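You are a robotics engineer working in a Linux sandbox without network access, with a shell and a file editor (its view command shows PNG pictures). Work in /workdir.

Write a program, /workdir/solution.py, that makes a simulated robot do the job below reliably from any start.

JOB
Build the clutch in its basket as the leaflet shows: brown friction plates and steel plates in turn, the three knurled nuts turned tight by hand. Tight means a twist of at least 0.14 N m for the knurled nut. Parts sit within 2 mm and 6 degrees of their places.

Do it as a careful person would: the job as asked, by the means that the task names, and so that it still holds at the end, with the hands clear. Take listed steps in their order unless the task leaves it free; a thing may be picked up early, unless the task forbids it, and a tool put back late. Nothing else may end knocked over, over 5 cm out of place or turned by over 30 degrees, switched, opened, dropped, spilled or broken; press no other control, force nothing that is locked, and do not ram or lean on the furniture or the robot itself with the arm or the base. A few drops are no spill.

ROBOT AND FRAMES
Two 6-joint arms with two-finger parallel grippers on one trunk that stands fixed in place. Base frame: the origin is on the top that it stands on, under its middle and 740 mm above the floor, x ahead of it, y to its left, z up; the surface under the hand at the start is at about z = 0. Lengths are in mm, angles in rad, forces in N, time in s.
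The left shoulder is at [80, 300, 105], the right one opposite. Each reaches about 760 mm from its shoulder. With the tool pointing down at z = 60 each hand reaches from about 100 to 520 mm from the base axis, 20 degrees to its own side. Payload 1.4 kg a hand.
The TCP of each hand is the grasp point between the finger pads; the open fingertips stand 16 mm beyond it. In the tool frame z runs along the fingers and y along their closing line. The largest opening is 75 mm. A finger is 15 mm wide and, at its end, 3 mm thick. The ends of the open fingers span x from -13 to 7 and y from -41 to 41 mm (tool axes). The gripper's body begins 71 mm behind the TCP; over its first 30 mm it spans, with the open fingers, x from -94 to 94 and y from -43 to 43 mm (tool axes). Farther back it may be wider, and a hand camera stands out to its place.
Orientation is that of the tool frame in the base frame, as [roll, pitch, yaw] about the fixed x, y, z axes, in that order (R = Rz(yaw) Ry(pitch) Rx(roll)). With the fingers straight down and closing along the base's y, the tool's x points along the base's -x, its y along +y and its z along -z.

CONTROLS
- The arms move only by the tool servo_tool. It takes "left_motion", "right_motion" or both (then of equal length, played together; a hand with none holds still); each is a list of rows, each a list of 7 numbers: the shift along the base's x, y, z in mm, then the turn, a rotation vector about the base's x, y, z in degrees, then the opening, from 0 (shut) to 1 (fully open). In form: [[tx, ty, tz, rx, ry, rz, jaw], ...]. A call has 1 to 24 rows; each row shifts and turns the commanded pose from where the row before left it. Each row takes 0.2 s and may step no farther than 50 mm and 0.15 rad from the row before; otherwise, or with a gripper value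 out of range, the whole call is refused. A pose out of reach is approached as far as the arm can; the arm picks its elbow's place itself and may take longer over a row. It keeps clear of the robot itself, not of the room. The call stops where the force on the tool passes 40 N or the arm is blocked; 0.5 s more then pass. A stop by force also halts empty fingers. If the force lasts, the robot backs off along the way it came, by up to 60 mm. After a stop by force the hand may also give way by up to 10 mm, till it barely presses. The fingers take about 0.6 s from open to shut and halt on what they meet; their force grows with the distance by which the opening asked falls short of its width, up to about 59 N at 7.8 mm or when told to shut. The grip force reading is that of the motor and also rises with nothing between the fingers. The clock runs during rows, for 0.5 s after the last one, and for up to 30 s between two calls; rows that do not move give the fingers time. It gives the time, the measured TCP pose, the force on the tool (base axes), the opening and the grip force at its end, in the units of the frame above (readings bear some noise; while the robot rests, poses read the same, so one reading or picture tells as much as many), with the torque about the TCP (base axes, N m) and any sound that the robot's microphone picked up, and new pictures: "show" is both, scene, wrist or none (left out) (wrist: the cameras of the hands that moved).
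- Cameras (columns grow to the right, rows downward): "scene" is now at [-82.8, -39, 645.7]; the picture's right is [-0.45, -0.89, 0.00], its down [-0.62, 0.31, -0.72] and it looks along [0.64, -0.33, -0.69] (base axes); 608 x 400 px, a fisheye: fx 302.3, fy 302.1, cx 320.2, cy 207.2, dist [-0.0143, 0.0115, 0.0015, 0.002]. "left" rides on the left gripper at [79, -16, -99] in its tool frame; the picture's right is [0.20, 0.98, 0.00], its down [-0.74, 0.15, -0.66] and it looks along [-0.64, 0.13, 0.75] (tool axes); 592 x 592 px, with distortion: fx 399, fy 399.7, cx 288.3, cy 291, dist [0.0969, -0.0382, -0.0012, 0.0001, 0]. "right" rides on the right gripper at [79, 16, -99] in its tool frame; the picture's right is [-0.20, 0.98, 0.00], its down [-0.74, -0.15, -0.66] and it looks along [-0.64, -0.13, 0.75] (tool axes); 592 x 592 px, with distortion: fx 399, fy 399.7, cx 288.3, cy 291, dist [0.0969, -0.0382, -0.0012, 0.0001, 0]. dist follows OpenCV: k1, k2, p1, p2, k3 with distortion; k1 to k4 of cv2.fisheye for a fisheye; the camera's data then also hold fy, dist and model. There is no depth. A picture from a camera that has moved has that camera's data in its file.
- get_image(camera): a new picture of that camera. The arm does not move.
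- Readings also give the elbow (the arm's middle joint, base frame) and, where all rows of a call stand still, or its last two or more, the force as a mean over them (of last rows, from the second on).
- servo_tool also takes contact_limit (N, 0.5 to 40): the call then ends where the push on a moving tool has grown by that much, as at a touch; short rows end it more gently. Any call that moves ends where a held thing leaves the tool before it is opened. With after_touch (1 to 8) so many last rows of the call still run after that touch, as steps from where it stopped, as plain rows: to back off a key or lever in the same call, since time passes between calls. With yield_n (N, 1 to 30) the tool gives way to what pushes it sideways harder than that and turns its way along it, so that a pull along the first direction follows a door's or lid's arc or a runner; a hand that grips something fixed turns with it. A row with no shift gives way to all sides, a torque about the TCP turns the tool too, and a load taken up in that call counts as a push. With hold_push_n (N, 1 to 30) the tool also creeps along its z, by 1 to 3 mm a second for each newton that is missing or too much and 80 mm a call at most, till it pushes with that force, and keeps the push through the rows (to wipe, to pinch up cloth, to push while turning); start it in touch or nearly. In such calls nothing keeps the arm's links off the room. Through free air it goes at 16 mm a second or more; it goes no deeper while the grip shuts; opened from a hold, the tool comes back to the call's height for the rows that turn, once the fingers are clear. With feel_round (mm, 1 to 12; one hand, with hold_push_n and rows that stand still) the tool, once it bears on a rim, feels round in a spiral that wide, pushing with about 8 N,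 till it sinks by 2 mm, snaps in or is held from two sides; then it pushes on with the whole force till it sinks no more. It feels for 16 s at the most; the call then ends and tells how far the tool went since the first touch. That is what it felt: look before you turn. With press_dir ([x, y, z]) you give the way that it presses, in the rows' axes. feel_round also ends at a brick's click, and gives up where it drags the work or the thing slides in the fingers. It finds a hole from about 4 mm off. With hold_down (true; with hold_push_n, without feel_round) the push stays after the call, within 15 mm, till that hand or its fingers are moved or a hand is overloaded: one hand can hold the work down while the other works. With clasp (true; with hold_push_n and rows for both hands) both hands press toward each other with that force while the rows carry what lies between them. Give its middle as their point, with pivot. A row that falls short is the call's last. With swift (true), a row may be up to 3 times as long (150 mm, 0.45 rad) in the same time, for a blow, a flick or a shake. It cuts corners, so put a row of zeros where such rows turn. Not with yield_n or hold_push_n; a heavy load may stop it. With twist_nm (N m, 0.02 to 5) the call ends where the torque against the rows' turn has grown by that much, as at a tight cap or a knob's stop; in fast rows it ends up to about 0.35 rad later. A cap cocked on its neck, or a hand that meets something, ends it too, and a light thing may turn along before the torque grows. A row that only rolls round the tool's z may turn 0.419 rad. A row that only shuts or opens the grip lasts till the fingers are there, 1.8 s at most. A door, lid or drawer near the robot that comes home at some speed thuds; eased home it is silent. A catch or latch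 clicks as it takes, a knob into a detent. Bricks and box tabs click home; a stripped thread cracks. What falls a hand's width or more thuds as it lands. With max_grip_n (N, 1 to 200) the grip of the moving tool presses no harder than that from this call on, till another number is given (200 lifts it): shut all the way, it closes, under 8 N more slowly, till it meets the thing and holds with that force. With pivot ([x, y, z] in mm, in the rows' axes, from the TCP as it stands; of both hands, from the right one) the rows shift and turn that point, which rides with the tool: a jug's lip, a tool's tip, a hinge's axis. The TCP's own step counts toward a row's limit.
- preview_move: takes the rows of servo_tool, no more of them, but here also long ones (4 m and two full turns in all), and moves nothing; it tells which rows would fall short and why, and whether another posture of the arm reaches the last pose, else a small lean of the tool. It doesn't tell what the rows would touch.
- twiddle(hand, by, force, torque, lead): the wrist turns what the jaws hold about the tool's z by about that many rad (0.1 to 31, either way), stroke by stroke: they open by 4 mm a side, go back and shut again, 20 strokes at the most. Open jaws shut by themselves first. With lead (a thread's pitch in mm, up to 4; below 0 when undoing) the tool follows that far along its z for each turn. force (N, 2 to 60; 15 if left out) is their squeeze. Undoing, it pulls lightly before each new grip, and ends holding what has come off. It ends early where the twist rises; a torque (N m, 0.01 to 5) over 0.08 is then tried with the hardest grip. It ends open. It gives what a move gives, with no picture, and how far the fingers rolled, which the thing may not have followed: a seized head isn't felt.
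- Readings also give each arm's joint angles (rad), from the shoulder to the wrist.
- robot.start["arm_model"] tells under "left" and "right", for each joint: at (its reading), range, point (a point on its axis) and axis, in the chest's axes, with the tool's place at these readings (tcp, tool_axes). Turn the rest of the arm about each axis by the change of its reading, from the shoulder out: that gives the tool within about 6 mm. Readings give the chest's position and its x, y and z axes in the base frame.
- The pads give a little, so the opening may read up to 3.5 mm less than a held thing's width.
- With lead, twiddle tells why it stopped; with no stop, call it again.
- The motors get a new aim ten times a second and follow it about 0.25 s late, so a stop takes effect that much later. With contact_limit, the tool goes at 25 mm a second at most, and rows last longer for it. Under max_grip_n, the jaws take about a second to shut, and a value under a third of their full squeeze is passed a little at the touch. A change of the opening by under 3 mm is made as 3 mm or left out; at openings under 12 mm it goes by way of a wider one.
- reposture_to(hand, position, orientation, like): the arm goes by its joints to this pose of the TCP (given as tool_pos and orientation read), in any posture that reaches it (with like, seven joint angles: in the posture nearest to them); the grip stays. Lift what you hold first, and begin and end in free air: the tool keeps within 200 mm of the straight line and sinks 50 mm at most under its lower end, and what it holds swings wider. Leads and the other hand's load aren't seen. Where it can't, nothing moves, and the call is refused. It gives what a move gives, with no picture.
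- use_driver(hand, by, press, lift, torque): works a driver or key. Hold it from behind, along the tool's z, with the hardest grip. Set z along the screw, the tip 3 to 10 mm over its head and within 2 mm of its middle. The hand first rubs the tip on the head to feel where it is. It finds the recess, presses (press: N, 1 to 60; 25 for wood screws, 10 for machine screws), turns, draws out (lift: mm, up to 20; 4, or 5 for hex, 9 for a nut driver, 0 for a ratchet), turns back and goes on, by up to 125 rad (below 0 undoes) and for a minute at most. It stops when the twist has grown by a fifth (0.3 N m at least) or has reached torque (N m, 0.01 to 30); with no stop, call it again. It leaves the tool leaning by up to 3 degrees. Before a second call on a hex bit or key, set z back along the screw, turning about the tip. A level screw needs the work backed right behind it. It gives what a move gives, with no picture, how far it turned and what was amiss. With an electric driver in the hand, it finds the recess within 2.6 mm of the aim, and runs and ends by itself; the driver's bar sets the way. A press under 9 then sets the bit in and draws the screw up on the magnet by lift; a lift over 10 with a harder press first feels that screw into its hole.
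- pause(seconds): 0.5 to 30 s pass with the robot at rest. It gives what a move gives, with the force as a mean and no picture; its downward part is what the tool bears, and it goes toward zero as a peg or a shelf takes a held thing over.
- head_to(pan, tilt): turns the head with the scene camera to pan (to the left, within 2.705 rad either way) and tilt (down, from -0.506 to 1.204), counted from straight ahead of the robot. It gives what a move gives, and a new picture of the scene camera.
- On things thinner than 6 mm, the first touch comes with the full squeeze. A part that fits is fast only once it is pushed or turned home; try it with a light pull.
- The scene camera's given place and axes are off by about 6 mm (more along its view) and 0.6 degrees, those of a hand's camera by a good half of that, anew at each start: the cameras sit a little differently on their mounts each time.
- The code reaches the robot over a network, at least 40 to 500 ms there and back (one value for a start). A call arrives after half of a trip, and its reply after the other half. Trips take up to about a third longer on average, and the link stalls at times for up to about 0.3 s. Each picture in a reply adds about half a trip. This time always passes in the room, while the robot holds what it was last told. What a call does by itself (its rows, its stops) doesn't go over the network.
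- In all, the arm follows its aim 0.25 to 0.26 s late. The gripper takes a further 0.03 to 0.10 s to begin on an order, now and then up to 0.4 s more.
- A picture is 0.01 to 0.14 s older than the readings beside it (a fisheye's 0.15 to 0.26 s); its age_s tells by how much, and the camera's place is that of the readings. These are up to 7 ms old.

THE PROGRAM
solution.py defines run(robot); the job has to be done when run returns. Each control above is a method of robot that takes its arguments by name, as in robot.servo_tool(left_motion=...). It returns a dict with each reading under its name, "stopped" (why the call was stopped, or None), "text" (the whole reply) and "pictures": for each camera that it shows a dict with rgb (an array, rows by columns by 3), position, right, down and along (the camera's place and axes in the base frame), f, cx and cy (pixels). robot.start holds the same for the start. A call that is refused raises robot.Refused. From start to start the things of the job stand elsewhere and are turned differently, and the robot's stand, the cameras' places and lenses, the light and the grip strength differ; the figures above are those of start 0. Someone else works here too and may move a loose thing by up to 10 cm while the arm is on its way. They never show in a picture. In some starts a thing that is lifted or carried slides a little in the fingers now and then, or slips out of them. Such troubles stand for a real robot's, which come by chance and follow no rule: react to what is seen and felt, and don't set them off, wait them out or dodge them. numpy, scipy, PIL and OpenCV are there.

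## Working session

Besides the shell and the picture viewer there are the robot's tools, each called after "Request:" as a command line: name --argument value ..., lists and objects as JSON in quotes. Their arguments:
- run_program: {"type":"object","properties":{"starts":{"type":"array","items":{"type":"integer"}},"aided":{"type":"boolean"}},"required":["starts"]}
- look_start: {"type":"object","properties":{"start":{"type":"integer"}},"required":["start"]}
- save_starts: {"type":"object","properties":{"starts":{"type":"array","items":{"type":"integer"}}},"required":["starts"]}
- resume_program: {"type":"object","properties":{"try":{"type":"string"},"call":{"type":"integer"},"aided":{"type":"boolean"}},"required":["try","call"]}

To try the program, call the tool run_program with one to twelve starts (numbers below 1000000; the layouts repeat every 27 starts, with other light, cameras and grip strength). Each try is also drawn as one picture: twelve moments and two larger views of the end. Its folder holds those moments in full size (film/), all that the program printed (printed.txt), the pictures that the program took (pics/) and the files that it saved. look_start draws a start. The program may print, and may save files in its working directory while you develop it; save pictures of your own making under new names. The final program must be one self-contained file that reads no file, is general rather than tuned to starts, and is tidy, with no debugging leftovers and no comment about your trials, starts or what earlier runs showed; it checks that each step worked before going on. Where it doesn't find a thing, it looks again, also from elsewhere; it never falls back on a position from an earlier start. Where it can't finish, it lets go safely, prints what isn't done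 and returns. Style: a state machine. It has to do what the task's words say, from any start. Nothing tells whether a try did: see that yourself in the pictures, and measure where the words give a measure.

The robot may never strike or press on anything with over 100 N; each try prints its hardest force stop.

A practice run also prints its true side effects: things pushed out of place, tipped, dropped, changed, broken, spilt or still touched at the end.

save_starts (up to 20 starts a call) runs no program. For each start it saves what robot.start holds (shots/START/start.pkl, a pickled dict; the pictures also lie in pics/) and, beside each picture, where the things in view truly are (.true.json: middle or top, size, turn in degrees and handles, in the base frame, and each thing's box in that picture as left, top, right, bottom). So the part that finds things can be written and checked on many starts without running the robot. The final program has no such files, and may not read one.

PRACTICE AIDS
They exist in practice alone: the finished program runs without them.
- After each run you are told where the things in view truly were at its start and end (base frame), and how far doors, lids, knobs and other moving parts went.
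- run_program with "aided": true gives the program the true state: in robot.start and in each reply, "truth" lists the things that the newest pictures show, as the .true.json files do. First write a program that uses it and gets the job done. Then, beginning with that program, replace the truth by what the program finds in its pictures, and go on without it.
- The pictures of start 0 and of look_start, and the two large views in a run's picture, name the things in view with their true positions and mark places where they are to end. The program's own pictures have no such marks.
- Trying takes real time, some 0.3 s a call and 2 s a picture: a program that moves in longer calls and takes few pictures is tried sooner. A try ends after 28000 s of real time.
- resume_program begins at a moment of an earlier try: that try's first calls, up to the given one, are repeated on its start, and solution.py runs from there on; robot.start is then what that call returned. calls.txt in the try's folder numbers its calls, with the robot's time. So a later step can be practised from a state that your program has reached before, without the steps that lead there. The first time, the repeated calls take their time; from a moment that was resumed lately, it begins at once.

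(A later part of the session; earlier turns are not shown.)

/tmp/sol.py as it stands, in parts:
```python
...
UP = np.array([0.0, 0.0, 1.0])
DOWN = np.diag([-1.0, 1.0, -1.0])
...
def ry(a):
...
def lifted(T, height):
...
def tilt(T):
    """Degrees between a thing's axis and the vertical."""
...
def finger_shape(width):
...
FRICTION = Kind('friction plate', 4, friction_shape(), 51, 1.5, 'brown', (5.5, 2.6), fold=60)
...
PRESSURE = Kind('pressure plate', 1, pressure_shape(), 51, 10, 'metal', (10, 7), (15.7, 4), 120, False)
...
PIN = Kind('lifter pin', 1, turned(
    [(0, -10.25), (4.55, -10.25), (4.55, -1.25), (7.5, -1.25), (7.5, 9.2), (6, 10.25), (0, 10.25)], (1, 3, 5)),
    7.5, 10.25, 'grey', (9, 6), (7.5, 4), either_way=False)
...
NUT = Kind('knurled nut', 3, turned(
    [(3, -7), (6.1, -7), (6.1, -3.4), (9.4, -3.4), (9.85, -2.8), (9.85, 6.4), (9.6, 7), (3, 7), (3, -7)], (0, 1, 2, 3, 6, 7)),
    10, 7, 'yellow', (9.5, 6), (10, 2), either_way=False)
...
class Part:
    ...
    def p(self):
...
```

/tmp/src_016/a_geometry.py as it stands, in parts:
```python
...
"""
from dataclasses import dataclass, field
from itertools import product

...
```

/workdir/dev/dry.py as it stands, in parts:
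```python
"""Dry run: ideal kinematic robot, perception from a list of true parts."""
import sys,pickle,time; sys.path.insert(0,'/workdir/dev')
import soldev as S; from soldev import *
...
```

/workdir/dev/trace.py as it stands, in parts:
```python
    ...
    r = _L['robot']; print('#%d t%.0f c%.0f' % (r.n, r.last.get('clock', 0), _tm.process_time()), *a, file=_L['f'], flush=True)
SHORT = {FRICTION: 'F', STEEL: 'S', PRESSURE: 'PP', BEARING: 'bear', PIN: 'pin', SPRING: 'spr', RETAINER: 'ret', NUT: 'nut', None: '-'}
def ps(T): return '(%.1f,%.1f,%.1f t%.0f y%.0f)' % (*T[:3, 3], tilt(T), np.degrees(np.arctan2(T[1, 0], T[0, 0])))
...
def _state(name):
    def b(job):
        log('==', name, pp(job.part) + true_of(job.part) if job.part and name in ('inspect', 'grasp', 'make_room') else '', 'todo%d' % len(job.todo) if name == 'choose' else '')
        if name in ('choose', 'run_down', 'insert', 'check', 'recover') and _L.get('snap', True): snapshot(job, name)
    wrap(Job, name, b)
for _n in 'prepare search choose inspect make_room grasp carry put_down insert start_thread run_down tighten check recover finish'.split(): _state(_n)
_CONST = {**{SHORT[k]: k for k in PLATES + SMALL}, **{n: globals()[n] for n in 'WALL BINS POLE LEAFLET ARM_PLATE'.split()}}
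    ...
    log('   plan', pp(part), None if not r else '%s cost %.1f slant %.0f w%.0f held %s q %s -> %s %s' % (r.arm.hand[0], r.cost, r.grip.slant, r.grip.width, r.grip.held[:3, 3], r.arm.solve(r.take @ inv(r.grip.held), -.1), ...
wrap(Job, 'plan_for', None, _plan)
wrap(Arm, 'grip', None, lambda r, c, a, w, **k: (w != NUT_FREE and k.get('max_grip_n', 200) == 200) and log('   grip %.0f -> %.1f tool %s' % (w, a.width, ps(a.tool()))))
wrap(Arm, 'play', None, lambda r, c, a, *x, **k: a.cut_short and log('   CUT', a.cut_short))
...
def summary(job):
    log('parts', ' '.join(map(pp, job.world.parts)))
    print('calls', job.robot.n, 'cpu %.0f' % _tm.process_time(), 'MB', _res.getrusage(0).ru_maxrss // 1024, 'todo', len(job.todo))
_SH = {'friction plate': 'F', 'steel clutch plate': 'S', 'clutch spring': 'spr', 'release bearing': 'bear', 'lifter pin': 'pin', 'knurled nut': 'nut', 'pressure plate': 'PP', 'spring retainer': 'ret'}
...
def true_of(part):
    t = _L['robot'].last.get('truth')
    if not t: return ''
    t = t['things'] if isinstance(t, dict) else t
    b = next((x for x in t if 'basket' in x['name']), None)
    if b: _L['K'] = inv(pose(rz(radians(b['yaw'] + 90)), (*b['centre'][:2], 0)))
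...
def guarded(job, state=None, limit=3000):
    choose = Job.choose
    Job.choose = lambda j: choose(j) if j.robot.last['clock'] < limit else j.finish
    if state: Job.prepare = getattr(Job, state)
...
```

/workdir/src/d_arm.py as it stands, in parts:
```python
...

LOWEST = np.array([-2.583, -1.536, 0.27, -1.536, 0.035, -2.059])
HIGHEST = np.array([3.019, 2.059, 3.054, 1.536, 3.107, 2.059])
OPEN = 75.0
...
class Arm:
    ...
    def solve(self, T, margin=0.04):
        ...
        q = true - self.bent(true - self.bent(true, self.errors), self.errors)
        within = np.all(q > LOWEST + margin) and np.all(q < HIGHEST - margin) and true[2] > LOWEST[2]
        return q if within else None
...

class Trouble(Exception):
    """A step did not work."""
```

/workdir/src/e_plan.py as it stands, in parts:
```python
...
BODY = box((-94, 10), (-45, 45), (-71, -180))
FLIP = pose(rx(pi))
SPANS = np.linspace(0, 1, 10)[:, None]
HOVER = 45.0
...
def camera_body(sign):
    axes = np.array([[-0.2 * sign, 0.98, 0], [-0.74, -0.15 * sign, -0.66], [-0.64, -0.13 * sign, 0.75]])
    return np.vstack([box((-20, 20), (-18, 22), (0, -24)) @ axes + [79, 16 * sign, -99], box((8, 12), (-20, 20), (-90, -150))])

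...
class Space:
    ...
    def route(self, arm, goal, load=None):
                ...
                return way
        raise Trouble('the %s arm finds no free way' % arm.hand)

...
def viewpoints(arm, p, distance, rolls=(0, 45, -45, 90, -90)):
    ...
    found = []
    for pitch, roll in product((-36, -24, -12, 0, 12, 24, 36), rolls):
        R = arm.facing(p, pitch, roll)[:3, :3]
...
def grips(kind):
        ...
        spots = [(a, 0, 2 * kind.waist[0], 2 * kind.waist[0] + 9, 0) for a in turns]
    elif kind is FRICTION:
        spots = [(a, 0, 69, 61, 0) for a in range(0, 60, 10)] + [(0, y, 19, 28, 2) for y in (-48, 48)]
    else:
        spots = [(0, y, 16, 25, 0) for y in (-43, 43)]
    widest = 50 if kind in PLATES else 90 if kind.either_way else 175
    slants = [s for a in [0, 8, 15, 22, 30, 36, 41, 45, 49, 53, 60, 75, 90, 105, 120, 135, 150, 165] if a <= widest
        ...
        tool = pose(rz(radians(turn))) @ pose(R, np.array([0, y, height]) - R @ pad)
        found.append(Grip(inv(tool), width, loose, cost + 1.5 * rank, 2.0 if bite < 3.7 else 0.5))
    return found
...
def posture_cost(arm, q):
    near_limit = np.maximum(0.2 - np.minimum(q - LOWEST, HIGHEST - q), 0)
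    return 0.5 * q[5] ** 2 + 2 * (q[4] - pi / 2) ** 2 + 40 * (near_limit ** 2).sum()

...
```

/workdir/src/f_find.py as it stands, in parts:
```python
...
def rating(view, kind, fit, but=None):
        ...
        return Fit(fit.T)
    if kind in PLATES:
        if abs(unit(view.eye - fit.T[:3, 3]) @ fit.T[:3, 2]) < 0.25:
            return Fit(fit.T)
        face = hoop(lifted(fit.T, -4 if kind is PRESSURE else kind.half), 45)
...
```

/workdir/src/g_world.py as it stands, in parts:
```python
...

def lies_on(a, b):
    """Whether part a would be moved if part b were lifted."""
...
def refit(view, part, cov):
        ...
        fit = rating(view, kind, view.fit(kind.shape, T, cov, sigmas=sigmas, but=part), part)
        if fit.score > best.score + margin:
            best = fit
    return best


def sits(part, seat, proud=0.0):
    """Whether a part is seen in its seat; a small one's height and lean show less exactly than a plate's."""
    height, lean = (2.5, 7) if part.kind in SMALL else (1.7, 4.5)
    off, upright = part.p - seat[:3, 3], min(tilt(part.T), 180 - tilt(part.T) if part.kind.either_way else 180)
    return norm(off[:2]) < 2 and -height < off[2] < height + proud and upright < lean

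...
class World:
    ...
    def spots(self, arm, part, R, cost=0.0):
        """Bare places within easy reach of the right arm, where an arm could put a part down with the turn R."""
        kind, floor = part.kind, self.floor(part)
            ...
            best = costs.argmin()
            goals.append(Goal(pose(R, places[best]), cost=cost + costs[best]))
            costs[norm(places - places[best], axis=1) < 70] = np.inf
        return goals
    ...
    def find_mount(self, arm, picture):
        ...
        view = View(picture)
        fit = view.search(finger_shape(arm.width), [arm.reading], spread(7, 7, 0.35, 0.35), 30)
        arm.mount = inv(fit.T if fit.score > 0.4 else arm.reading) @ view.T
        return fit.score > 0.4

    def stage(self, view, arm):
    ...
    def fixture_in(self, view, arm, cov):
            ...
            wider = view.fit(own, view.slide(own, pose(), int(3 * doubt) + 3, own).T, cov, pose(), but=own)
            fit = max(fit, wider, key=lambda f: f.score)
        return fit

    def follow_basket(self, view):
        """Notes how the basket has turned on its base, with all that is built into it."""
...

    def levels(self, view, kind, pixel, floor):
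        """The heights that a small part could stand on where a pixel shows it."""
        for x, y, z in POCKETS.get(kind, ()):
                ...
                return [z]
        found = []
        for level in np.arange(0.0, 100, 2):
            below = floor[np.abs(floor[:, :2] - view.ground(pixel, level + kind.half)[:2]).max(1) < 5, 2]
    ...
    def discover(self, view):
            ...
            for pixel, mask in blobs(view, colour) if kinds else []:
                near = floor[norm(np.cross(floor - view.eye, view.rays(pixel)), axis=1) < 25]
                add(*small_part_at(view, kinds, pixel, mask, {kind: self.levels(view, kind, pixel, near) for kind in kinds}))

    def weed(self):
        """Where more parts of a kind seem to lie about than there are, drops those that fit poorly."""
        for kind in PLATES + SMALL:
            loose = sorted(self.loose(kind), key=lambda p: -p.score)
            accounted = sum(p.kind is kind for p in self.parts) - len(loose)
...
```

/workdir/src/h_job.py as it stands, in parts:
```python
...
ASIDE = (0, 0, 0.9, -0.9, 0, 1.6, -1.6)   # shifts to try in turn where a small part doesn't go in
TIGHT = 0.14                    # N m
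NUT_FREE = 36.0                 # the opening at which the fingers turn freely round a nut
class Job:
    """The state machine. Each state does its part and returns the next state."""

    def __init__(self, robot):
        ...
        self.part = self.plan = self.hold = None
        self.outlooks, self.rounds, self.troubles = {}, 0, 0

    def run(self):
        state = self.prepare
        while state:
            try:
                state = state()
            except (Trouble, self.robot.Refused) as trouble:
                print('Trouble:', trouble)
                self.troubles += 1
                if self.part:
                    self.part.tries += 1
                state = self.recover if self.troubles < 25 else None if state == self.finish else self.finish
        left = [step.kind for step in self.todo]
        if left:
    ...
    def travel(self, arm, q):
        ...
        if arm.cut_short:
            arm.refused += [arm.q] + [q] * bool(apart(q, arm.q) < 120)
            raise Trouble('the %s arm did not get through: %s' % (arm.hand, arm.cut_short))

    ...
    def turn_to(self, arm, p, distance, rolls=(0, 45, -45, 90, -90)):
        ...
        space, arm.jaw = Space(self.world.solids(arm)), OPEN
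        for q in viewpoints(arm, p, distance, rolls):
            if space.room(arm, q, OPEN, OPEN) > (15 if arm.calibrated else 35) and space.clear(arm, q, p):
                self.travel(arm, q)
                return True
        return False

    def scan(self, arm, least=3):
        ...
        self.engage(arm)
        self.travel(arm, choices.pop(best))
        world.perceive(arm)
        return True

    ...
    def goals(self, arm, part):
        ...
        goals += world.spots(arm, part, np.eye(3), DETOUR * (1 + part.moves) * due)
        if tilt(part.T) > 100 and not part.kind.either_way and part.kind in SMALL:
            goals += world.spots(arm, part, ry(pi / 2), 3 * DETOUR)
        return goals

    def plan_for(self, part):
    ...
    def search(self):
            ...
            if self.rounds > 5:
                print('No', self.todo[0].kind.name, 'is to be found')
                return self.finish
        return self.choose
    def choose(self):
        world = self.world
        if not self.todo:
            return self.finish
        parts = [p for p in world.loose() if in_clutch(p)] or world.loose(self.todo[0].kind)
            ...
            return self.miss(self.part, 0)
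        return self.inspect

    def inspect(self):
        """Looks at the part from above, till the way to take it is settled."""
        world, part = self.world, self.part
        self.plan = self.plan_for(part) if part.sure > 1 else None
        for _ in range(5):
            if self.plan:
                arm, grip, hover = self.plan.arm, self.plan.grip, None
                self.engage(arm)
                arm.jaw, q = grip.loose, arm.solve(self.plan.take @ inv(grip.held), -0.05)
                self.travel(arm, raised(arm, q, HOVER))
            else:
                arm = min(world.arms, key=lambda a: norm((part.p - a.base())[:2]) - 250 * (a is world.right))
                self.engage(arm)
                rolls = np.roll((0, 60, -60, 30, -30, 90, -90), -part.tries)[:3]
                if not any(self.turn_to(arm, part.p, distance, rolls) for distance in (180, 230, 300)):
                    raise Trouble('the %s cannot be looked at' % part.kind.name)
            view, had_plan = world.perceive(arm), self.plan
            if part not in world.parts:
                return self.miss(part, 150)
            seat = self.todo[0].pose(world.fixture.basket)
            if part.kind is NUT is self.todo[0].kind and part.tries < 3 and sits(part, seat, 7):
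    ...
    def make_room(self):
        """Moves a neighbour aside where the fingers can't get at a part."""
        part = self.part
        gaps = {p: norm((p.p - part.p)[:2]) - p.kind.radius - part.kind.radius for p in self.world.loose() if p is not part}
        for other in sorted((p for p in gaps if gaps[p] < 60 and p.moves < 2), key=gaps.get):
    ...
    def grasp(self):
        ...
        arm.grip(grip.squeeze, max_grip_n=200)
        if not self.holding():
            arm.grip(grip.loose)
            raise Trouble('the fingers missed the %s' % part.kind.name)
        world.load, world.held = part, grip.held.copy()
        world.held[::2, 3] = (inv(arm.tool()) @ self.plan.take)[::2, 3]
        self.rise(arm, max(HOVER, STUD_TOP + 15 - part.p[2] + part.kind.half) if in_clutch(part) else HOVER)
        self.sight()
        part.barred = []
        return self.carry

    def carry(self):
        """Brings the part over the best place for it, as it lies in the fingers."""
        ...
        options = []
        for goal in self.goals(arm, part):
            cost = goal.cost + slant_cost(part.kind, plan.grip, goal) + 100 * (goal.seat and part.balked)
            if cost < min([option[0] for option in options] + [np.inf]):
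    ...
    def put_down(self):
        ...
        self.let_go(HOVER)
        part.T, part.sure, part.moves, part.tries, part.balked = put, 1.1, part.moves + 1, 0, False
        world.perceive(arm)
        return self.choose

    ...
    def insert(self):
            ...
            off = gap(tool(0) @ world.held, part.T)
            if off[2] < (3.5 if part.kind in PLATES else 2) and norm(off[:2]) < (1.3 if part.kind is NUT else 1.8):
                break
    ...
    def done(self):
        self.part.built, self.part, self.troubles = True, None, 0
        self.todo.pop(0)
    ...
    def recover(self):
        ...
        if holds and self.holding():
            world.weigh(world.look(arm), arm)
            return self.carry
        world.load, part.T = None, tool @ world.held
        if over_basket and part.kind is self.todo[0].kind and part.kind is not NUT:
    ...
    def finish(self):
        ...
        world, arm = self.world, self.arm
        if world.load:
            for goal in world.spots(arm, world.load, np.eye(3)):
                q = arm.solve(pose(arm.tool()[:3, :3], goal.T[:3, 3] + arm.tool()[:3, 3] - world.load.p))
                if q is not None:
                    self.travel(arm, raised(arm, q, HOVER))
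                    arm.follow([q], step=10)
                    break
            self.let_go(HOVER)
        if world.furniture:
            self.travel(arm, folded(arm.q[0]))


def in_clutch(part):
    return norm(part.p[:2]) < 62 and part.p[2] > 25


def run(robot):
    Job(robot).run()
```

View /tmp/a.png

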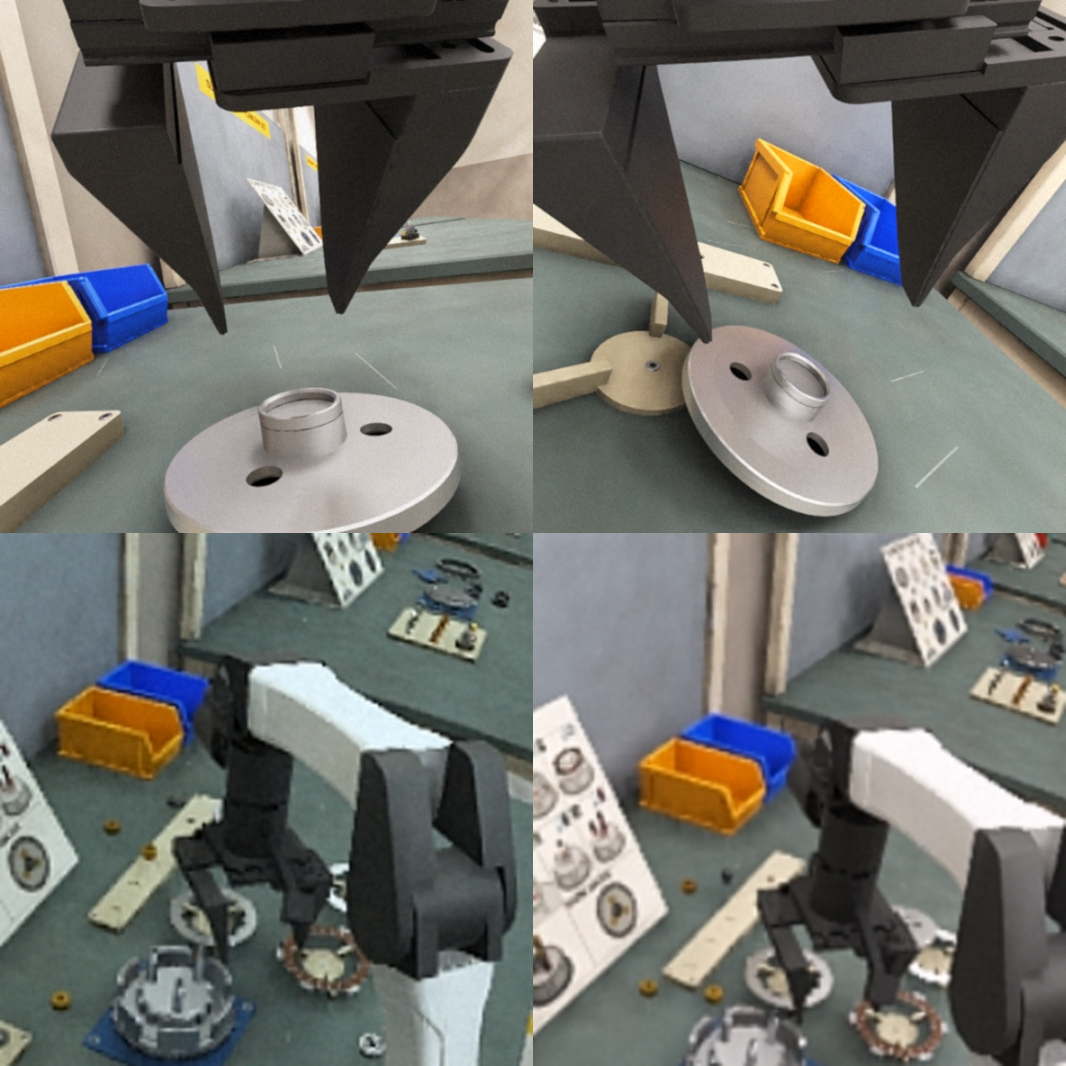

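```bash
cd /workdir; cat dev/ed.py; cat > /tmp/e1.py <<'E'
import sys; sys.path.insert(0,'/workdir/dev')
from ed import sub
# arm
sub('src/d_arm.py',"""LOWEST = np.array([-2.583, -1.536, 0.27, -1.536, 0.035, -2.059])
HIGHEST = np.array([3.019,""","""# The joints' ranges, less a nearly straight elbow, which the arm follows poorly, and a turn toward the trunk.
LOWEST = np.array([-2.583, -1.536, 0.52, -1.536, 0.035, -2.059])
HIGHEST = np.array([1.9,""")
sub('src/d_arm.py',"and true[2] > LOWEST[2]","and true[2] > 0.27")
sub('src/d_arm.py','''class Trouble(Exception):
    """A step did not work."""''','''class Trouble(Exception):
    """A step did not work."""


class NoWay(Trouble):
    """There is no free way to a posture."""''')
sub('src/e_plan.py',"raise Trouble('the %s arm finds no free way' % arm.hand)","raise NoWay('the %s arm finds no free way' % arm.hand)")
sub('src/e_plan.py',"+ 40 * (near_limit ** 2).sum()","+ 40 * (near_limit ** 2).sum() + 50 * max(0.9 - q[2], 0) ** 2")
sub('src/e_plan.py',"product((-36, -24, -12, 0, 12, 24, 36), rolls)","product(range(-36, 61, 12), rolls)")
# grips
sub('src/e_plan.py',"""        if kind is FRICTION:
            if not y and abs(slant) > (0 if rank else 15):
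                continue
            cost += 4 * rank
""","""        if kind is FRICTION:
            if not y and abs(slant) > (0 if rank else 15):
                continue
            cost += rank * (0.5 if y else 7.5)
""")
sub('src/e_plan.py',"""        found.append(Grip(inv(tool), width""","""        if kind in PLATES:
            cost += 25 * max(0.45 - unit(apply(tool, CAMERA))[2], 0)
        found.append(Grip(inv(tool), width""")
sub('src/e_plan.py',"""FLIP = pose(rx(pi))
""","""CAMERA = np.array([79.0, 0, -99])
FLIP = pose(rx(pi))
""")
sub('src/e_plan.py',"@ axes + [79, 16 * sign, -99], box((8, 12), (-20, 20), (-90, -150))])","@ axes + CAMERA + [0, 16 * sign, 0],\n                      box((8, 12), (-20, 20), (-90, -150))])")
# rating
sub('src/f_find.py',"        if abs(unit(view.eye - fit.T[:3, 3]) @ fit.T[:3, 2]) < 0.25:","        if but is None and abs(unit(view.eye - fit.T[:3, 3]) @ fit.T[:3, 2]) < 0.25:")
# mount
sub('src/g_world.py',"""        fit = view.search(finger_shape(arm.width), [arm.reading], spread(7, 7, 0.35, 0.35), 30)
        arm.mount = inv(fit.T if fit.score > 0.4 else arm.reading) @ view.T
        return fit.score > 0.4
""","""        guesses = [pose(None, depth * view.T[:3, 2]) @ arm.reading for depth in range(-12, 13, 4)]
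        fit = view.search(finger_shape(arm.width), guesses, spread(7, 7, 0.35, 0.35), 40)
        arm.mount = inv(fit.T if fit.score > 0.4 else arm.reading) @ view.T
        return fit.score > 0.6
""")
# refit: other turns of a plate
sub('src/g_world.py',"""        if fit.score > best.score + margin:
            best = fit
    return best
""","""        if fit.score > best.score + margin:
            best = fit
    if kind.fold and best.score:
        turns = [best.T @ pose(rz(radians(a))) for a in np.linspace(0, kind.fold, 12, endpoint=False)]
        T = max(turns, key=lambda T: agreement(view, kind.shape, T, part))
        fit = best if T is turns[0] else rating(view, kind, view.fit(kind.shape, T, cov, but=part), part)
        if fit.score > best.score + 0.015:
            best = fit
    return best
""")
# weed twins
sub('src/g_world.py','''        """Where more parts of a kind seem to lie about than there are, drops those that fit poorly."""
        for kind in PLATES + SMALL:
''','''        """Drops the poorer of two parts in one place, and those that fit poorly where a kind seems to have too many."""
        for a, b in combinations(sorted(self.loose(), key=lambda p: -p.score * p.sure), 2):
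            if norm(a.p - b.p) < 6 and (a.kind in SMALL) == (b.kind in SMALL) and a in self.parts and b in self.parts:
                self.parts.remove(b)
        for kind in PLATES + SMALL:
''')
sub('src/a_geometry.py',"from dataclasses import dataclass, field\nfrom itertools import product","from contextlib import suppress\nfrom dataclasses import dataclass, field\nfrom itertools import combinations, product")
E
python3 /tmp/e1.py; cat build.sh; cat dev/m_try.py; cat dev/dry.py
```

```text
def sub(f,a,b,c=1):
    f='/workdir/'+f; s=open(f).read(); assert a in s,(f,a); open(f,'w').write(s.replace(a,b,c))
#!/bin/bash
# build.sh [dev main file]  -> solution.py ; dev/sol.py = src only ; dev/soldev.py = src + trace
cd /workdir
cat src/[a-z]_*.py > dev/sol.py
cat dev/sol.py dev/logproxy.py dev/trace.py > dev/soldev.py
if [ -n "$1" ]; then cat dev/soldev.py "$1" > /tmp/sol.py; else cp dev/sol.py /tmp/sol.py; fi
python -m py_compile /tmp/sol.py && cp /tmp/sol.py solution.py
def run(robot):
    n = startno(); robot = _L['robot'] = Proxy(robot); job = Job(robot); log('start', n)
    S = job.todo
    job.todo = {6: S[:4], 2: [S[k] for k in (7, 8, 9)], 11: [S[k] for k in (7, 10, 13, 16)], 13: [S[k] for k in (7, 11, 14, 17)], 18: [S[k] for k in (1, 0, 3)]}[n % 27]
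    guarded(job, limit=520)
"""Dry run: ideal kinematic robot, perception from a list of true parts."""
import sys,pickle,time; sys.path.insert(0,'/workdir/dev')
import soldev as S; from soldev import *
from lay import things,SH
KN={v:k for k,v in SHORT.items()}
class Fake:
    class Refused(Exception): pass
    def __init__(s,start):
        s.start=start;s.n=0;s.last=dict(start);s.T={};s.clock=0;s.pics=0
        for h in('left','right'):
            r,p,y=start[h+'_orientation'];s.T[h]=pose(rz(y)@ry(p)@rx(r),start[h+'_tool_pos'])
    def servo_tool(s,show=None,**kw):
        from scipy.spatial.transform import Rotation as Ro
        s.n+=1;r=dict(s.last);s.pics+=bool(show)
        for h in('left','right'):
            rows=kw.get(h+'_motion')
            if not rows: continue
            assert len(rows)<=24
            for row in rows:
                assert norm(row[:3])<=50 and norm(radians(row[3:6]))<=(.45 if kw.get('swift') else .15) and 0<=row[6]<=1,row
                s.T[h]=nudge(s.T[h],np.r_[row[:3],radians(row[3:6])])
            s.clock+=.2*len(rows)+.8
            r[h+'_tool_pos']=s.T[h][:3,3];r[h+'_orientation']=Ro.from_matrix(s.T[h][:3,:3]).as_euler('xyz');w=row[6]*75
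            pl=s.job.plan
            if pl and pl.arm.hand==h and abs(w-pl.grip.squeeze)<.1 and (s.job.world.load or abs(s.last[h+'_width']-pl.grip.loose)<.1 and len(rows)==1): w=pl.grip.width
            if kw.get('max_grip_n',200)<200 or kw.get('twist_nm'): w=19
            r[h+'_width']=w
        r['clock']=s.clock;r['stopped']='torque' if kw.get('twist_nm',0)>.205 else None;s.last=r;return r
    def twiddle(s,**kw): s.n+=1;return {**s.last,'stopped':'tight'}
def truth(n):
    try: return [(KN[k],T) for k,T in pickle.load(open('/workdir/dev/maps.pkl','rb'))[n]]
    except Exception: pass
    T=things(n);out=[]
    st=pickle.load(open(f'/workdir/shots/{n}/start.pkl','rb'));K=inv(find_fixture(View(st['pictures']['scene'])).T)
    for t in T:
        if t['name'] in SH: out.append((KN[SH[t['name']]],pose(None,[*apply(K,t['centre'])[:2],t['centre'][2]])))
    for k,ps_ in((RETAINER,[(135,y,22) for y in(115,165,215)]),(PIN,[(120,-20,10.25)]),(NUT,[(135,-y,17) for y in(115,165,215)])):
        for p in ps_[:k.count-sum(a is k for a,_ in out)]: out.append((k,pose(None,p)))
    return out
def dry(n):
    st=pickle.load(open(f'/workdir/shots/{n}/start.pkl','rb'));rb=Fake(st);S._L.update(robot=rb,f=None,path=f'/tmp/dry{n}.txt',snap=False)
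    hidden=[Part(k,T) for k,T in truth(n)]
    def look(w,arm):
        arm.play([],0,show='wrist');v=View(st['pictures'][arm.hand]);w.stage(v,arm);arm.calibrated=True;return v
    def revisit(w,v,p):
        if v.shows(apply(p.T,p.kind.shape.skin(4)),p).mean()>.4: p.sure=max(p.sure,v.scale(p.p));p.view=v.given
    def discover(w,v):
        for p in list(hidden):
            if norm(p.p-v.eye)<SIGHT and v.shows(apply(p.T,p.kind.shape.skin(4)),p).mean()>.6: hidden.remove(p);w.parts.append(p);p.sure=v.scale(p.p);p.view=v.given;p.score=.6
    World.look=look;World.revisit=revisit;World.discover=discover;World.weigh=lambda *a:True;World.seated=lambda w,v,p,s:(setattr(p,'T',s),setattr(p,'score',.6))
    def nh(j,h): j.part.T=j.todo[0].pose(pose(),max(h,92.8));return max(h,92.8)
    Job.nut_height=nh
    def wg(w,v,a):
        if _sys._getframe(2).f_code.co_name=='start_thread': w.load.T=lifted(w.load.T,-8)
        return True
    import sys as _sys
    World.weigh=wg
    job=rb.job=Job(rb);t=time.process_time();job.run();print(n,'todo',len(job.todo),'calls',rb.n,'pics',rb.pics,'clock %.0f cpu %.0f'%(rb.clock,time.process_time()-t),flush=True)
if __name__=='__main__':
    for n in sys.argv[1:]: dry(int(n))
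```

```bash
cd /workdir; cat > /tmp/e2.py <<'E'
import sys; sys.path.insert(0,'/workdir/dev')
from ed import sub
sub('src/g_world.py','''        """Bare places within easy reach of the right arm, where an arm could put a part down with the turn R."""''',
'''        """Bare places within easy reach of the right arm, where an arm could put a part down.

        R is the part's turn there, with x pointing away from the right arm's base.
        """''')
sub('src/g_world.py','''            goals.append(Goal(pose(R, places[best]), cost=cost + costs[best]))
''','''            x, y, _ = places[best] - self.right.base()
            goals.append(Goal(pose(rz(np.arctan2(y, x)) @ R, places[best]), fall=9, cost=cost + costs[best]))
''')
sub('src/g_world.py','''            fit = max(fit, wider, key=lambda f: f.score)
        closer =''','''            fit = max(fit, wider, key=lambda f: f.score)
        if level and kind in SMALL and fit.count and not in_clutch(part):
            fit = self.relevel(view, part, fit, cov)
        closer =''')
sub('src/g_world.py','''    def levels(self, view, kind, pixel, floor):
''','''    def relevel(self, view, part, fit, cov):
        """Tries a small part's fit on each height that it could stand on along the line of sight."""
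        kind, pixel = part.kind, view.project(fit.T[:3, 3])
        heights = [z + kind.half for z in self.levels(view, kind, pixel, self.floor(part))]
        others = [pose(fit.T[:3, :3], view.ground(pixel, z)) for z in heights if abs(z - fit.T[2, 3]) > 1.5]
        fits = [rating(view, kind, view.fit(kind.shape, T, cov, but=part), part) for T in others]
        bonus = 0.04 if len(others) < len(heights) else -0.04
        return max([fit] + fits, key=lambda f: f.score + bonus * (f is fit))

    def levels(self, view, kind, pixel, floor):
''')
sub('src/g_world.py','''        found = []
        for level in np.arange(0.0, 100, 2):''','''        found, floor = [], floor[norm(np.cross(floor - view.eye, view.rays(pixel)), axis=1) < 25]
        for level in np.arange(0.0, 100, 2):''')
sub('src/g_world.py','''                near = floor[norm(np.cross(floor - view.eye, view.rays(pixel)), axis=1) < 25]
                add(*small_part_at(view, kinds, pixel, mask, {kind: self.levels(view, kind, pixel, near) for kind in kinds}))''',
'''                add(*small_part_at(view, kinds, pixel, mask, {kind: self.levels(view, kind, pixel, floor) for kind in kinds}))''')
sub('src/h_job.py','''def in_clutch(part):
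    return norm(part.p[:2]) < 62 and part.p[2] > 25


''','')
sub('src/g_world.py','''def lies_on(a, b):''','''def in_clutch(part):
    return norm(part.p[:2]) < 62 and part.p[2] > 25


def lies_on(a, b):''')
# job
sub('src/h_job.py','''            arm.refused += [arm.q] + [q] * bool(apart(q, arm.q) < 120)
''','''            if 'would meet' in arm.cut_short:
                arm.refused += [arm.q] + [q] * bool(apart(q, arm.q) < 120)
''')
sub('src/h_job.py','''        for q in viewpoints(arm, p, distance, rolls):
            if space.room(arm, q, OPEN, OPEN) > (15 if arm.calibrated else 35) and space.clear(arm, q, p):
                self.travel(arm, q)
                return True
        return False
''','''        places = [q for q in viewpoints(arm, p, distance, rolls)
                  if space.room(arm, q, OPEN, OPEN) > (15 if arm.calibrated else 35) and space.clear(arm, q, p)]
        for q in places[:2]:
            with suppress(NoWay):
                self.travel(arm, q)
                return True
        return False
''')
sub('src/h_job.py','''        self.travel(arm, choices.pop(best))
        world.perceive(arm)
        return True''','''        with suppress(NoWay):
            self.travel(arm, choices.pop(best))
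            world.perceive(arm)
        return True''')
sub('src/h_job.py','''        if tilt(part.T) > 100 and not part.kind.either_way and part.kind in SMALL:
            goals += world.spots(arm, part, ry(pi / 2), 3 * DETOUR)
        return goals
''','''        if part.kind in SMALL and 40 < tilt(part.T) < (140 if part.kind.either_way else 181):
            for heading in (pi, pi / 2, -pi / 2):
                goals += world.spots(arm, part, rz(heading) @ ry(pi / 2), DETOUR * (3 + part.moves))[:1]
        return goals
''')
sub('src/h_job.py','''                rolls = np.roll((0, 60, -60, 30, -30, 90, -90), -part.tries)[:3]
                if not any(self.turn_to(arm, part.p, distance, rolls) for distance in (180, 230, 300)):''','''                rolls = np.roll((0, 60, -60, 30, -30, 90, -90), -part.tries)
                if not any(self.turn_to(arm, part.p, d, rolls[:n]) for d, n in product((180, 230, 300), (3, 7))):''')
sub('src/h_job.py','''        for goal in self.goals(arm, part):
            cost = goal.cost +''','''        for goal in self.goals(arm, part) + world.spots(arm, part, DOWN @ world.held[:3, :3], 7 * DETOUR):
            cost = goal.cost +''')
sub('src/h_job.py','''        self.sight()
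        q = arm.solve(put @ inv(world.held), -0.05)
        if q is None:
            return self.carry
''','''        if not self.holding():
            raise Trouble('the %s has left the fingers' % part.kind.name)
        world.weigh(world.look(arm), arm)
        q = arm.solve(put @ inv(world.held), -0.05)
        if q is None:
            raise Trouble('the %s has slid in the fingers' % part.kind.name)
''')
sub('src/h_job.py',"            if off[2] < (3.5 if part.kind in PLATES else 2) and","            if off[2] < (3.5 if part.kind in PLATES else np.clip(plan.goal.entry / 3, 2, 4)) and")
sub('src/h_job.py','''            world.weigh(world.look(arm), arm)
            return self.carry
        world.load, part.T''','''            part.balked |= not world.weigh(world.look(arm), arm)
            return self.carry
        world.load, part.T''')
sub('src/h_job.py','''        if world.load:
            for goal in world.spots(arm, world.load, np.eye(3)):
                q = arm.solve(pose(arm.tool()[:3, :3], goal.T[:3, 3] + arm.tool()[:3, 3] - world.load.p))
                if q is not None:
                    self.travel(arm, raised(arm, q, HOVER))
                    arm.follow([q], step=10)
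                    break
            self.let_go(HOVER)
''','''        if world.load:
            world.load.balked = True
            with suppress(Trouble, self.robot.Refused):
                self.carry()
            skin, floor = apply(arm.tool() @ world.held, world.load.kind.shape.skin(2)), world.floor(world.load)
            under = floor[cKDTree(skin[:, :2]).query(floor[:, :2])[0] < 4, 2]
            with suppress(Trouble, self.robot.Refused):
                arm.glide(lifted(arm.tool(), max(under, default=0) - skin[:, 2].min()))
            self.let_go(HOVER)
''')
sub('dev/trace.py',"SHORT = {","_seen = {}\ndef print(*a, **k):\n    import builtins\n    if 'file' not in k and a and a[0] == 'Trouble:':\n        key = str(a[1])[:40]; _seen[key] = _seen.get(key, 0) + 1\n        if _seen[key] > 1: return\n        a = ('T:', str(a[1])[:70])\n    builtins.print(*a, **k)\nSHORT = {")
sub('dev/trace.py',"'todo', len(job.todo))","'todo', len(job.todo), 'troubles', list(_seen.values()))")
sub('dev/trace.py',"if not t: return ''\n","if not t: return ''\n    if 'K' not in _L and _L['robot'].start.get('truth'): t = _L['robot'].start['truth'] + t\n")
E
python3 /tmp/e2.py; ./build.sh; time python3 dev/dry.py 13
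```

```text
13 todo 0 calls 540 pics 148 clock 965 cpu 33
real	0m35.379s
user	0m34.496s
sys	0m0.590s
```

```bash
cd /workdir; cat >> src/e_plan.py <<'E'


def raking(arm, part, solids):
    """Tool poses that set the shut fingertips down behind a part's top and draw it toward the arm, or None."""
    space, skin = Space(solids, part.p), apply(part.T, part.kind.shape.skin(2))
    inward = (arm.base() - part.p) * [1, 1, 0]
    options = []
    for angle in radians(np.arange(-60, 61, 15)):
        way = rz(angle) @ unit(inward)
        free = next((s for s in range(0, 130, 5) if space.tree.query(skin + (s + 8) * way + 3.5 * UP)[0].min() < 2.2), 130)
        for share, pitch, roll, beyond, length in product((1, 0.5, 0), (44, 50, 56, 62), (90, -90), (10, 6, 2, -3), (130, 80, 45, 20)):
            gain = min(length * cos(angle), max(norm(inward) - 580, 30))
            if length <= free:
                cost = 30 * abs(angle) * (1.3 - share) + 4 * (10 - beyond) + abs(pitch - 50) + length / 20 - gain
                options.append((cost, share * angle, pitch, roll, beyond, length * way))
    for _, turn, pitch, roll, beyond, way in sorted(options, key=lambda o: o[0]):
        R, out, slope = rz(turn) @ arm.facing(part.p, pitch, roll)[:3, :3], rz(turn) @ -unit(inward), np.tan(radians(80 - pitch))
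        ahead, beside = (skin - part.p) @ out, (skin - part.p) @ np.cross(UP, out)
        edge = skin[np.argmax(np.where((ahead < 20) & (np.abs(beside) < 4), skin[:, 2] + slope * ahead, -99))]
        tip = edge + beyond * out - np.clip(slope * beyond, 0, edge[2]) * UP
        touch = pose(R, tip - R @ [-2, -2.8 * np.sign(R[2, 1]), 16])
        path = [arm.solve(pose(None, share * way) @ touch, 0.0) for share in np.linspace(0, 1, 7)]
        if all(q is not None and space.room(arm, q, 0, 0) > 2 for q in path):
            return touch, pose(None, way) @ touch
    return None
E
cat > /tmp/e3.py <<'E'
import sys; sys.path.insert(0,'/workdir/dev')
from ed import sub
sub('src/h_job.py','''        """Moves a neighbour aside where the fingers can't get at a part."""
        part = self.part
''','''        """Where the fingers can't get at a part, moves a neighbour aside or draws the part itself away."""
        part = self.part
''')
sub('src/h_job.py','''                return self.inspect
        raise Trouble('there is no way to take the %s' % part.kind.name)
''','''                return self.inspect
        return self.rake

    def rake(self):
        """Draws a part toward the nearer arm with the fingertips."""
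        world, part = self.world, self.part
        arm = min(world.arms, key=lambda a: norm((part.p - a.base())[:2]))
        ends = None if in_clutch(part) else raking(arm, part, world.solids(arm, part))
        if not ends:
            raise Trouble('there is no way to take the %s' % part.kind.name)
        self.engage(arm)
        q, arm.jaw = arm.solve(ends[0], -0.05), 0.0
        self.travel(arm, raised(arm, q, HOVER))
        arm.follow([raised(arm, q, 14)], step=12)
        arm.settle(arm.tool(raised(arm, q, 14)), 2, 3, 2)
        arm.follow([raised(arm, q, -PRESS)], step=6)
        arm.glide(lifted(ends[1], -PRESS), step=6)
        self.rise(arm, HOVER)
        part.T, part.sure, self.setbacks = ends[1] @ inv(ends[0]) @ part.T, 0.0, self.setbacks + 1
        world.seen[norm((CELLS - part.p)[:, :2], axis=1) < 150], self.outlooks = False, {}
        return self.inspect
''')
sub('src/h_job.py',"TIGHT = 0.14 ","PRESS = 5.0                     # how far the soft arm is sent into a part that it draws along\nTIGHT = 0.14 ")
sub('src/h_job.py',"self.rounds, self.troubles = {}, 0, 0","self.rounds, self.setbacks = {}, 0, 0")
sub('src/h_job.py','''        while state:
            try:
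                state = state()
            except (Trouble, self.robot.Refused) as trouble:
                print('Trouble:', trouble)
                self.troubles += 1
                if self.part:
                    self.part.tries += 1
                state = self.recover if self.troubles < 25 else None if state == self.finish else self.finish
''','''        while state and self.setbacks < PATIENCE:
            try:
                state = state()
            except (Trouble, self.robot.Refused) as trouble:
                print('Trouble:', trouble)
                state, self.setbacks = self.recover, self.setbacks + 1
                if self.part:
                    self.part.tries += 1
        with suppress(Trouble, self.robot.Refused):
            self.finish()
''')
sub('src/h_job.py',"TIGHT = 0.14 ","PATIENCE = 30                   # how many setbacks a step may take\nTIGHT = 0.14 ")
sub('src/h_job.py',"""is to be found')
                return self.finish""","""is to be found')
                return None""")
sub('src/h_job.py',"""        if not self.todo:
            return self.finish""","""        if not self.todo:
            return None""")
sub('src/h_job.py',"self.part.built, self.part, self.troubles = True","self.part.built, self.part, self.setbacks = True")
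sub('src/h_job.py',"""part.moves + 1, 0, False
""","""part.moves + 1, 0, False
        self.setbacks += 1
""")
sub('src/h_job.py','"""The state machine. Each state does its part and returns the next state."""','"""The state machine. Each state does its part and returns the next state, or None at the end."""')
sub('dev/trace.py',"< limit else j.finish","< limit else None")
sub('dev/trace.py',"make_room grasp carry","make_room rake grasp carry")
sub('dev/trace.py',"('inspect', 'grasp', 'make_room')","('inspect', 'grasp', 'make_room', 'rake')")
sub('dev/trace.py',"wrap(Job, 'plan_for', None, _plan)","wrap(Job, 'plan_for', None, _plan)\nwrap(None, 'raking', None, lambda r, c, arm, p, s: log('   raking', r and (ps(r[0]), ps(r[1]), arm.solve(r[0], -.1))))")
E
python3 /tmp/e3.py; ./build.sh; cat dev/lay.py; cat > /tmp/t.py <<'E'
import sys,pickle,time; sys.path.insert(0,'/workdir/dev')
from replay import *
job,n,rb=load('017_start61',230);w=job.world;arm=w.right
print([pp(p) for p in w.loose()])
base=[s for s in w.solids(arm) if s[0] in (BASKET,BASE,STAND,RACK,WALL,BINS,LEAFLET,POLE,ARM_COLUMN,ARM_PLATE)]
Kb=inv(pose(rz(radians(45)),(417,-219,0)))
def P(kind,x,y,z,R=np.eye(3)): return Part(kind,Kb@pose(R,(x,y,z)))
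PPs=[p for p in w.loose() if p.kind is PRESSURE]
for p in [P(PIN,759,-298,10.25),P(NUT,749,-242,7),P(NUT,744,-220,7),P(NUT,758,-247,7),P(PIN,795,-350,7.5,rz(radians(136))@ry(pi/2)),P(PIN,738,-267,10.25)]+PPs:
    for k in range(3):
        t=time.time();r=raking(arm,p,base);d=norm((p.p-arm.base())[:2])
        pl=make_plan(arm,p,w.spots(arm,p,np.eye(3)),base)
        print(pp(p),'dist %.0f'%d,'plan',pl and (round(pl.cost,1),pl.grip.slant),r and (ps(r[0]),(r[1]-r[0])[:2,3],arm.solve(r[0],-.1)),'%.1fs'%(time.time()-t))
        if not r or pl: break
        p.T=r[1]@inv(r[0])@p.T
E
python3 /tmp/t.py
```

```text
import json,glob,numpy as np,sys
SH={'friction plate':'F','steel clutch plate':'S','clutch spring':'spr','release bearing':'bear','lifter pin':'pin','knurled nut':'nut','pressure plate':'PP','spring retainer':'ret'}
def things(s):
    out=[]
    for f in glob.glob(f'/workdir/shots/{s}/pics/000_*.true.json'):
        for t in json.load(open(f))['things']:
            if not any(t['name']==o['name'] and t['centre']==o['centre'] for o in out): out.append(t)
    return out
if __name__=='__main__':
  for s in range(27):
    T=things(s);b=([t for t in T if 'basket' in t['name']]+[dict(centre=[417,-219] if s in(4,5,7,10,14,15,16,19,24) else [290,-999],yaw=-45 if s in(4,5,7,10,14,15,16,19,24) else -90)])[0];a=np.radians(b['yaw']+90);R=np.array([[np.cos(a),np.sin(a)],[-np.sin(a),np.cos(a)]])
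    k=lambda t:R@(np.array(t['centre'][:2])-b['centre'][:2])
    o=[]
    for t in T:
        n=SH.get(t['name'],t['name'][:7]);c=t['centre'];r=np.hypot(c[0]-60,c[1]+300);l=np.hypot(c[0]-60,c[1]-300)
        if n=='leaflet': o.insert(0,'L(%d,%d,%d)'%(*k(t),t['yaw']-b['yaw']));continue
        if n not in SH.values(): continue
        if t['tilt']>6 or (r>590 and n not in('ret',)) or r<150: o.append('%s(%d,%d,%d t%d r%d l%d)'%(n,*k(t),c[2],t['tilt'],r,l))
    print(s,b['centre'][:2],len(T),' '.join(o))
['PP(11.4,-365.9,17.4 t9 y74)s2.2', 'nut(-128.9,-50.4,7.0 t1 y-55)s2.6', 'spr(264.3,275.0,13.9 t1 y-0)s1.2', 'nut(110.6,-18.1,7.0 t1 y0)s1.2', 'ret(135.3,165.1,22.0 t0 y-0)s1.7', 'pin(117.6,20.6,10.2 t1 y-0)s1.3', 'spr(245.9,442.6,13.9 t1 y-0)s0.9', 'nut(179.9,-85.8,7.0 t1 y0)s0.9', 'ret(134.9,115.2,22.0 t0 y0)s1.1', 'spr(20.9,436.6,13.9 t1 y0)s1.3']
pin(186.0,-297.7,10.2 t0 y-45)s0.0 dist 694 plan None ('(188.5,-303.0,27.2 t130 y-135)', array([  0.31, 130.  ]), array([ 0.08,  1.22,  0.63,  0.41,  1.63, -1.46])) 0.9s
pin(186.3,-167.7,10.3 t0 y-45)s0.0 dist 609 plan (np.float64(4.9), np.float64(41.0)) ('(189.9,-172.0,27.2 t130 y-126)', array([-16.09,  11.88]), array([ 0.24,  0.78,  1.46,  0.02,  1.64, -1.45])) 0.3s
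nut(218.5,-251.0,7.0 t0 y-45)s0.0 dist 686 plan None ('(217.6,-253.8,25.3 t130 y-130)', array([-43.49, 122.51]), array([ 0.16,  1.12,  0.83,  0.31,  1.63, -1.46])) 0.6s
nut(175.0,-128.5,7.0 t0 y-45)s0.0 dist 577 plan (np.float64(4.7), np.float64(36.0)) ('(178.6,-137.1,20.7 t130 y-146)', array([-3.82, 19.63]), array([ 0.37,  0.81,  1.42,  0.11,  1.99, -1.12])) 0.4s
nut(230.5,-231.9,7.0 t0 y-45)s0.0 dist 683 plan None None 0.2s
nut(221.3,-260.9,7.0 t0 y-45)s0.0 dist 695 plan None ('(229.1,-265.9,20.7 t130 y49)', array([-44.82,  66.27]), array([0.01, 1.22, 0.68, 0.34, 1.53, 1.59])) 0.4s
nut(176.5,-194.7,7.0 t0 y-45)s0.0 dist 618 plan (np.float64(5.0), np.float64(41.0)) ('(178.6,-203.9,20.7 t130 y-152)', array([-4.7 , 44.75]), array([ 0.27,  0.97,  1.12,  0.24,  1.98, -1.13])) 0.3s
pin(174.7,-359.9,7.5 t90 y91)s0.0 dist 732 plan None ('(172.2,-352.5,25.0 t124 y41)', array([  9.53, 129.65]), array([-0.13,  1.29,  0.6 ,  0.24,  1.53,  1.59])) 0.5s
pin(184.2,-230.3,7.5 t90 y81)s0.0 dist 647 plan None ('(187.4,-239.2,18.5 t130 y26)', array([-5.54, 79.81]), array([0.09, 0.92, 1.26, 0.1 , 1.89, 1.9 ])) 0.2s
pin(178.6,-150.5,7.5 t90 y87)s0.0 dist 593 plan (np.float64(15.1), np.float64(45.0)) ('(179.6,-161.3,17.8 t130 y-148)', array([-7.39, 44.39]), array([ 0.33,  0.87,  1.33,  0.14,  1.98, -1.13])) 0.9s
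pin(193.0,-260.9,10.2 t0 y-45)s0.0 dist 674 plan None ('(195.6,-266.3,27.2 t130 y-133)', array([ -5.66, 129.88]), array([ 0.12,  1.07,  0.92,  0.27,  1.63, -1.46])) 0.4s
pin(187.4,-131.0,10.2 t0 y-45)s0.0 dist 589 plan (np.float64(4.4), np.float64(36.0)) ('(191.1,-135.5,27.2 t130 y-124)', array([-16.67,  11.05]), array([ 0.29,  0.71,  1.59, -0.04,  1.64, -1.45])) 0.4s
PP(11.4,-365.9,17.4 t9 y74)s2.2 dist 643 plan None None 0.4s
```

```bash
cd /workdir; cat > /tmp/t2.py <<'E'
import sys,pickle,time; sys.path.insert(0,'/workdir/dev')
from replay import *
job,n,rb=load('017_start61',230);w=job.world;arm=w.right
base=[s for s in w.solids(arm) if s[0] in (BASKET,BASE,STAND,RACK,WALL,BINS,LEAFLET,POLE,ARM_COLUMN,ARM_PLATE)]
print([ps(T) for s,T in base if s is LEAFLET],arm.base())
Kb=inv(pose(rz(radians(45)),(417,-219,0)))
def P(kind,x,y,z,R=np.eye(3)): return Part(kind,Kb@pose(R,(x,y,z)))
PPs=[p for p in w.loose() if p.kind is PRESSURE]
for part in [P(NUT,744,-220,7)]+PPs:
    space, skin = Space(base, part.p), apply(part.T, part.kind.shape.skin(2))
    inward = (arm.base() - part.p) * [1, 1, 0]
    print([(a,next((s for s in range(0, 130, 5) if space.tree.query(skin + (s + 8) * rz(radians(a))@unit(inward) + 3.5 * UP)[0].min() < 2.2), 130)) for a in range(-60,61,15)])
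E
python3 /tmp/t2.py
```

```text
['(228.1,-20.2,-0.0 t1 y0)'] [-303.6   194.21  103.14]
[(-60, 0), (-45, 0), (-30, 0), (-15, 0), (0, 0), (15, 0), (30, 0), (45, 0), (60, 0)]
[(-60, 0), (-45, 0), (-30, 0), (-15, 0), (0, 0), (15, 0), (30, 0), (45, 0), (60, 0)]
```

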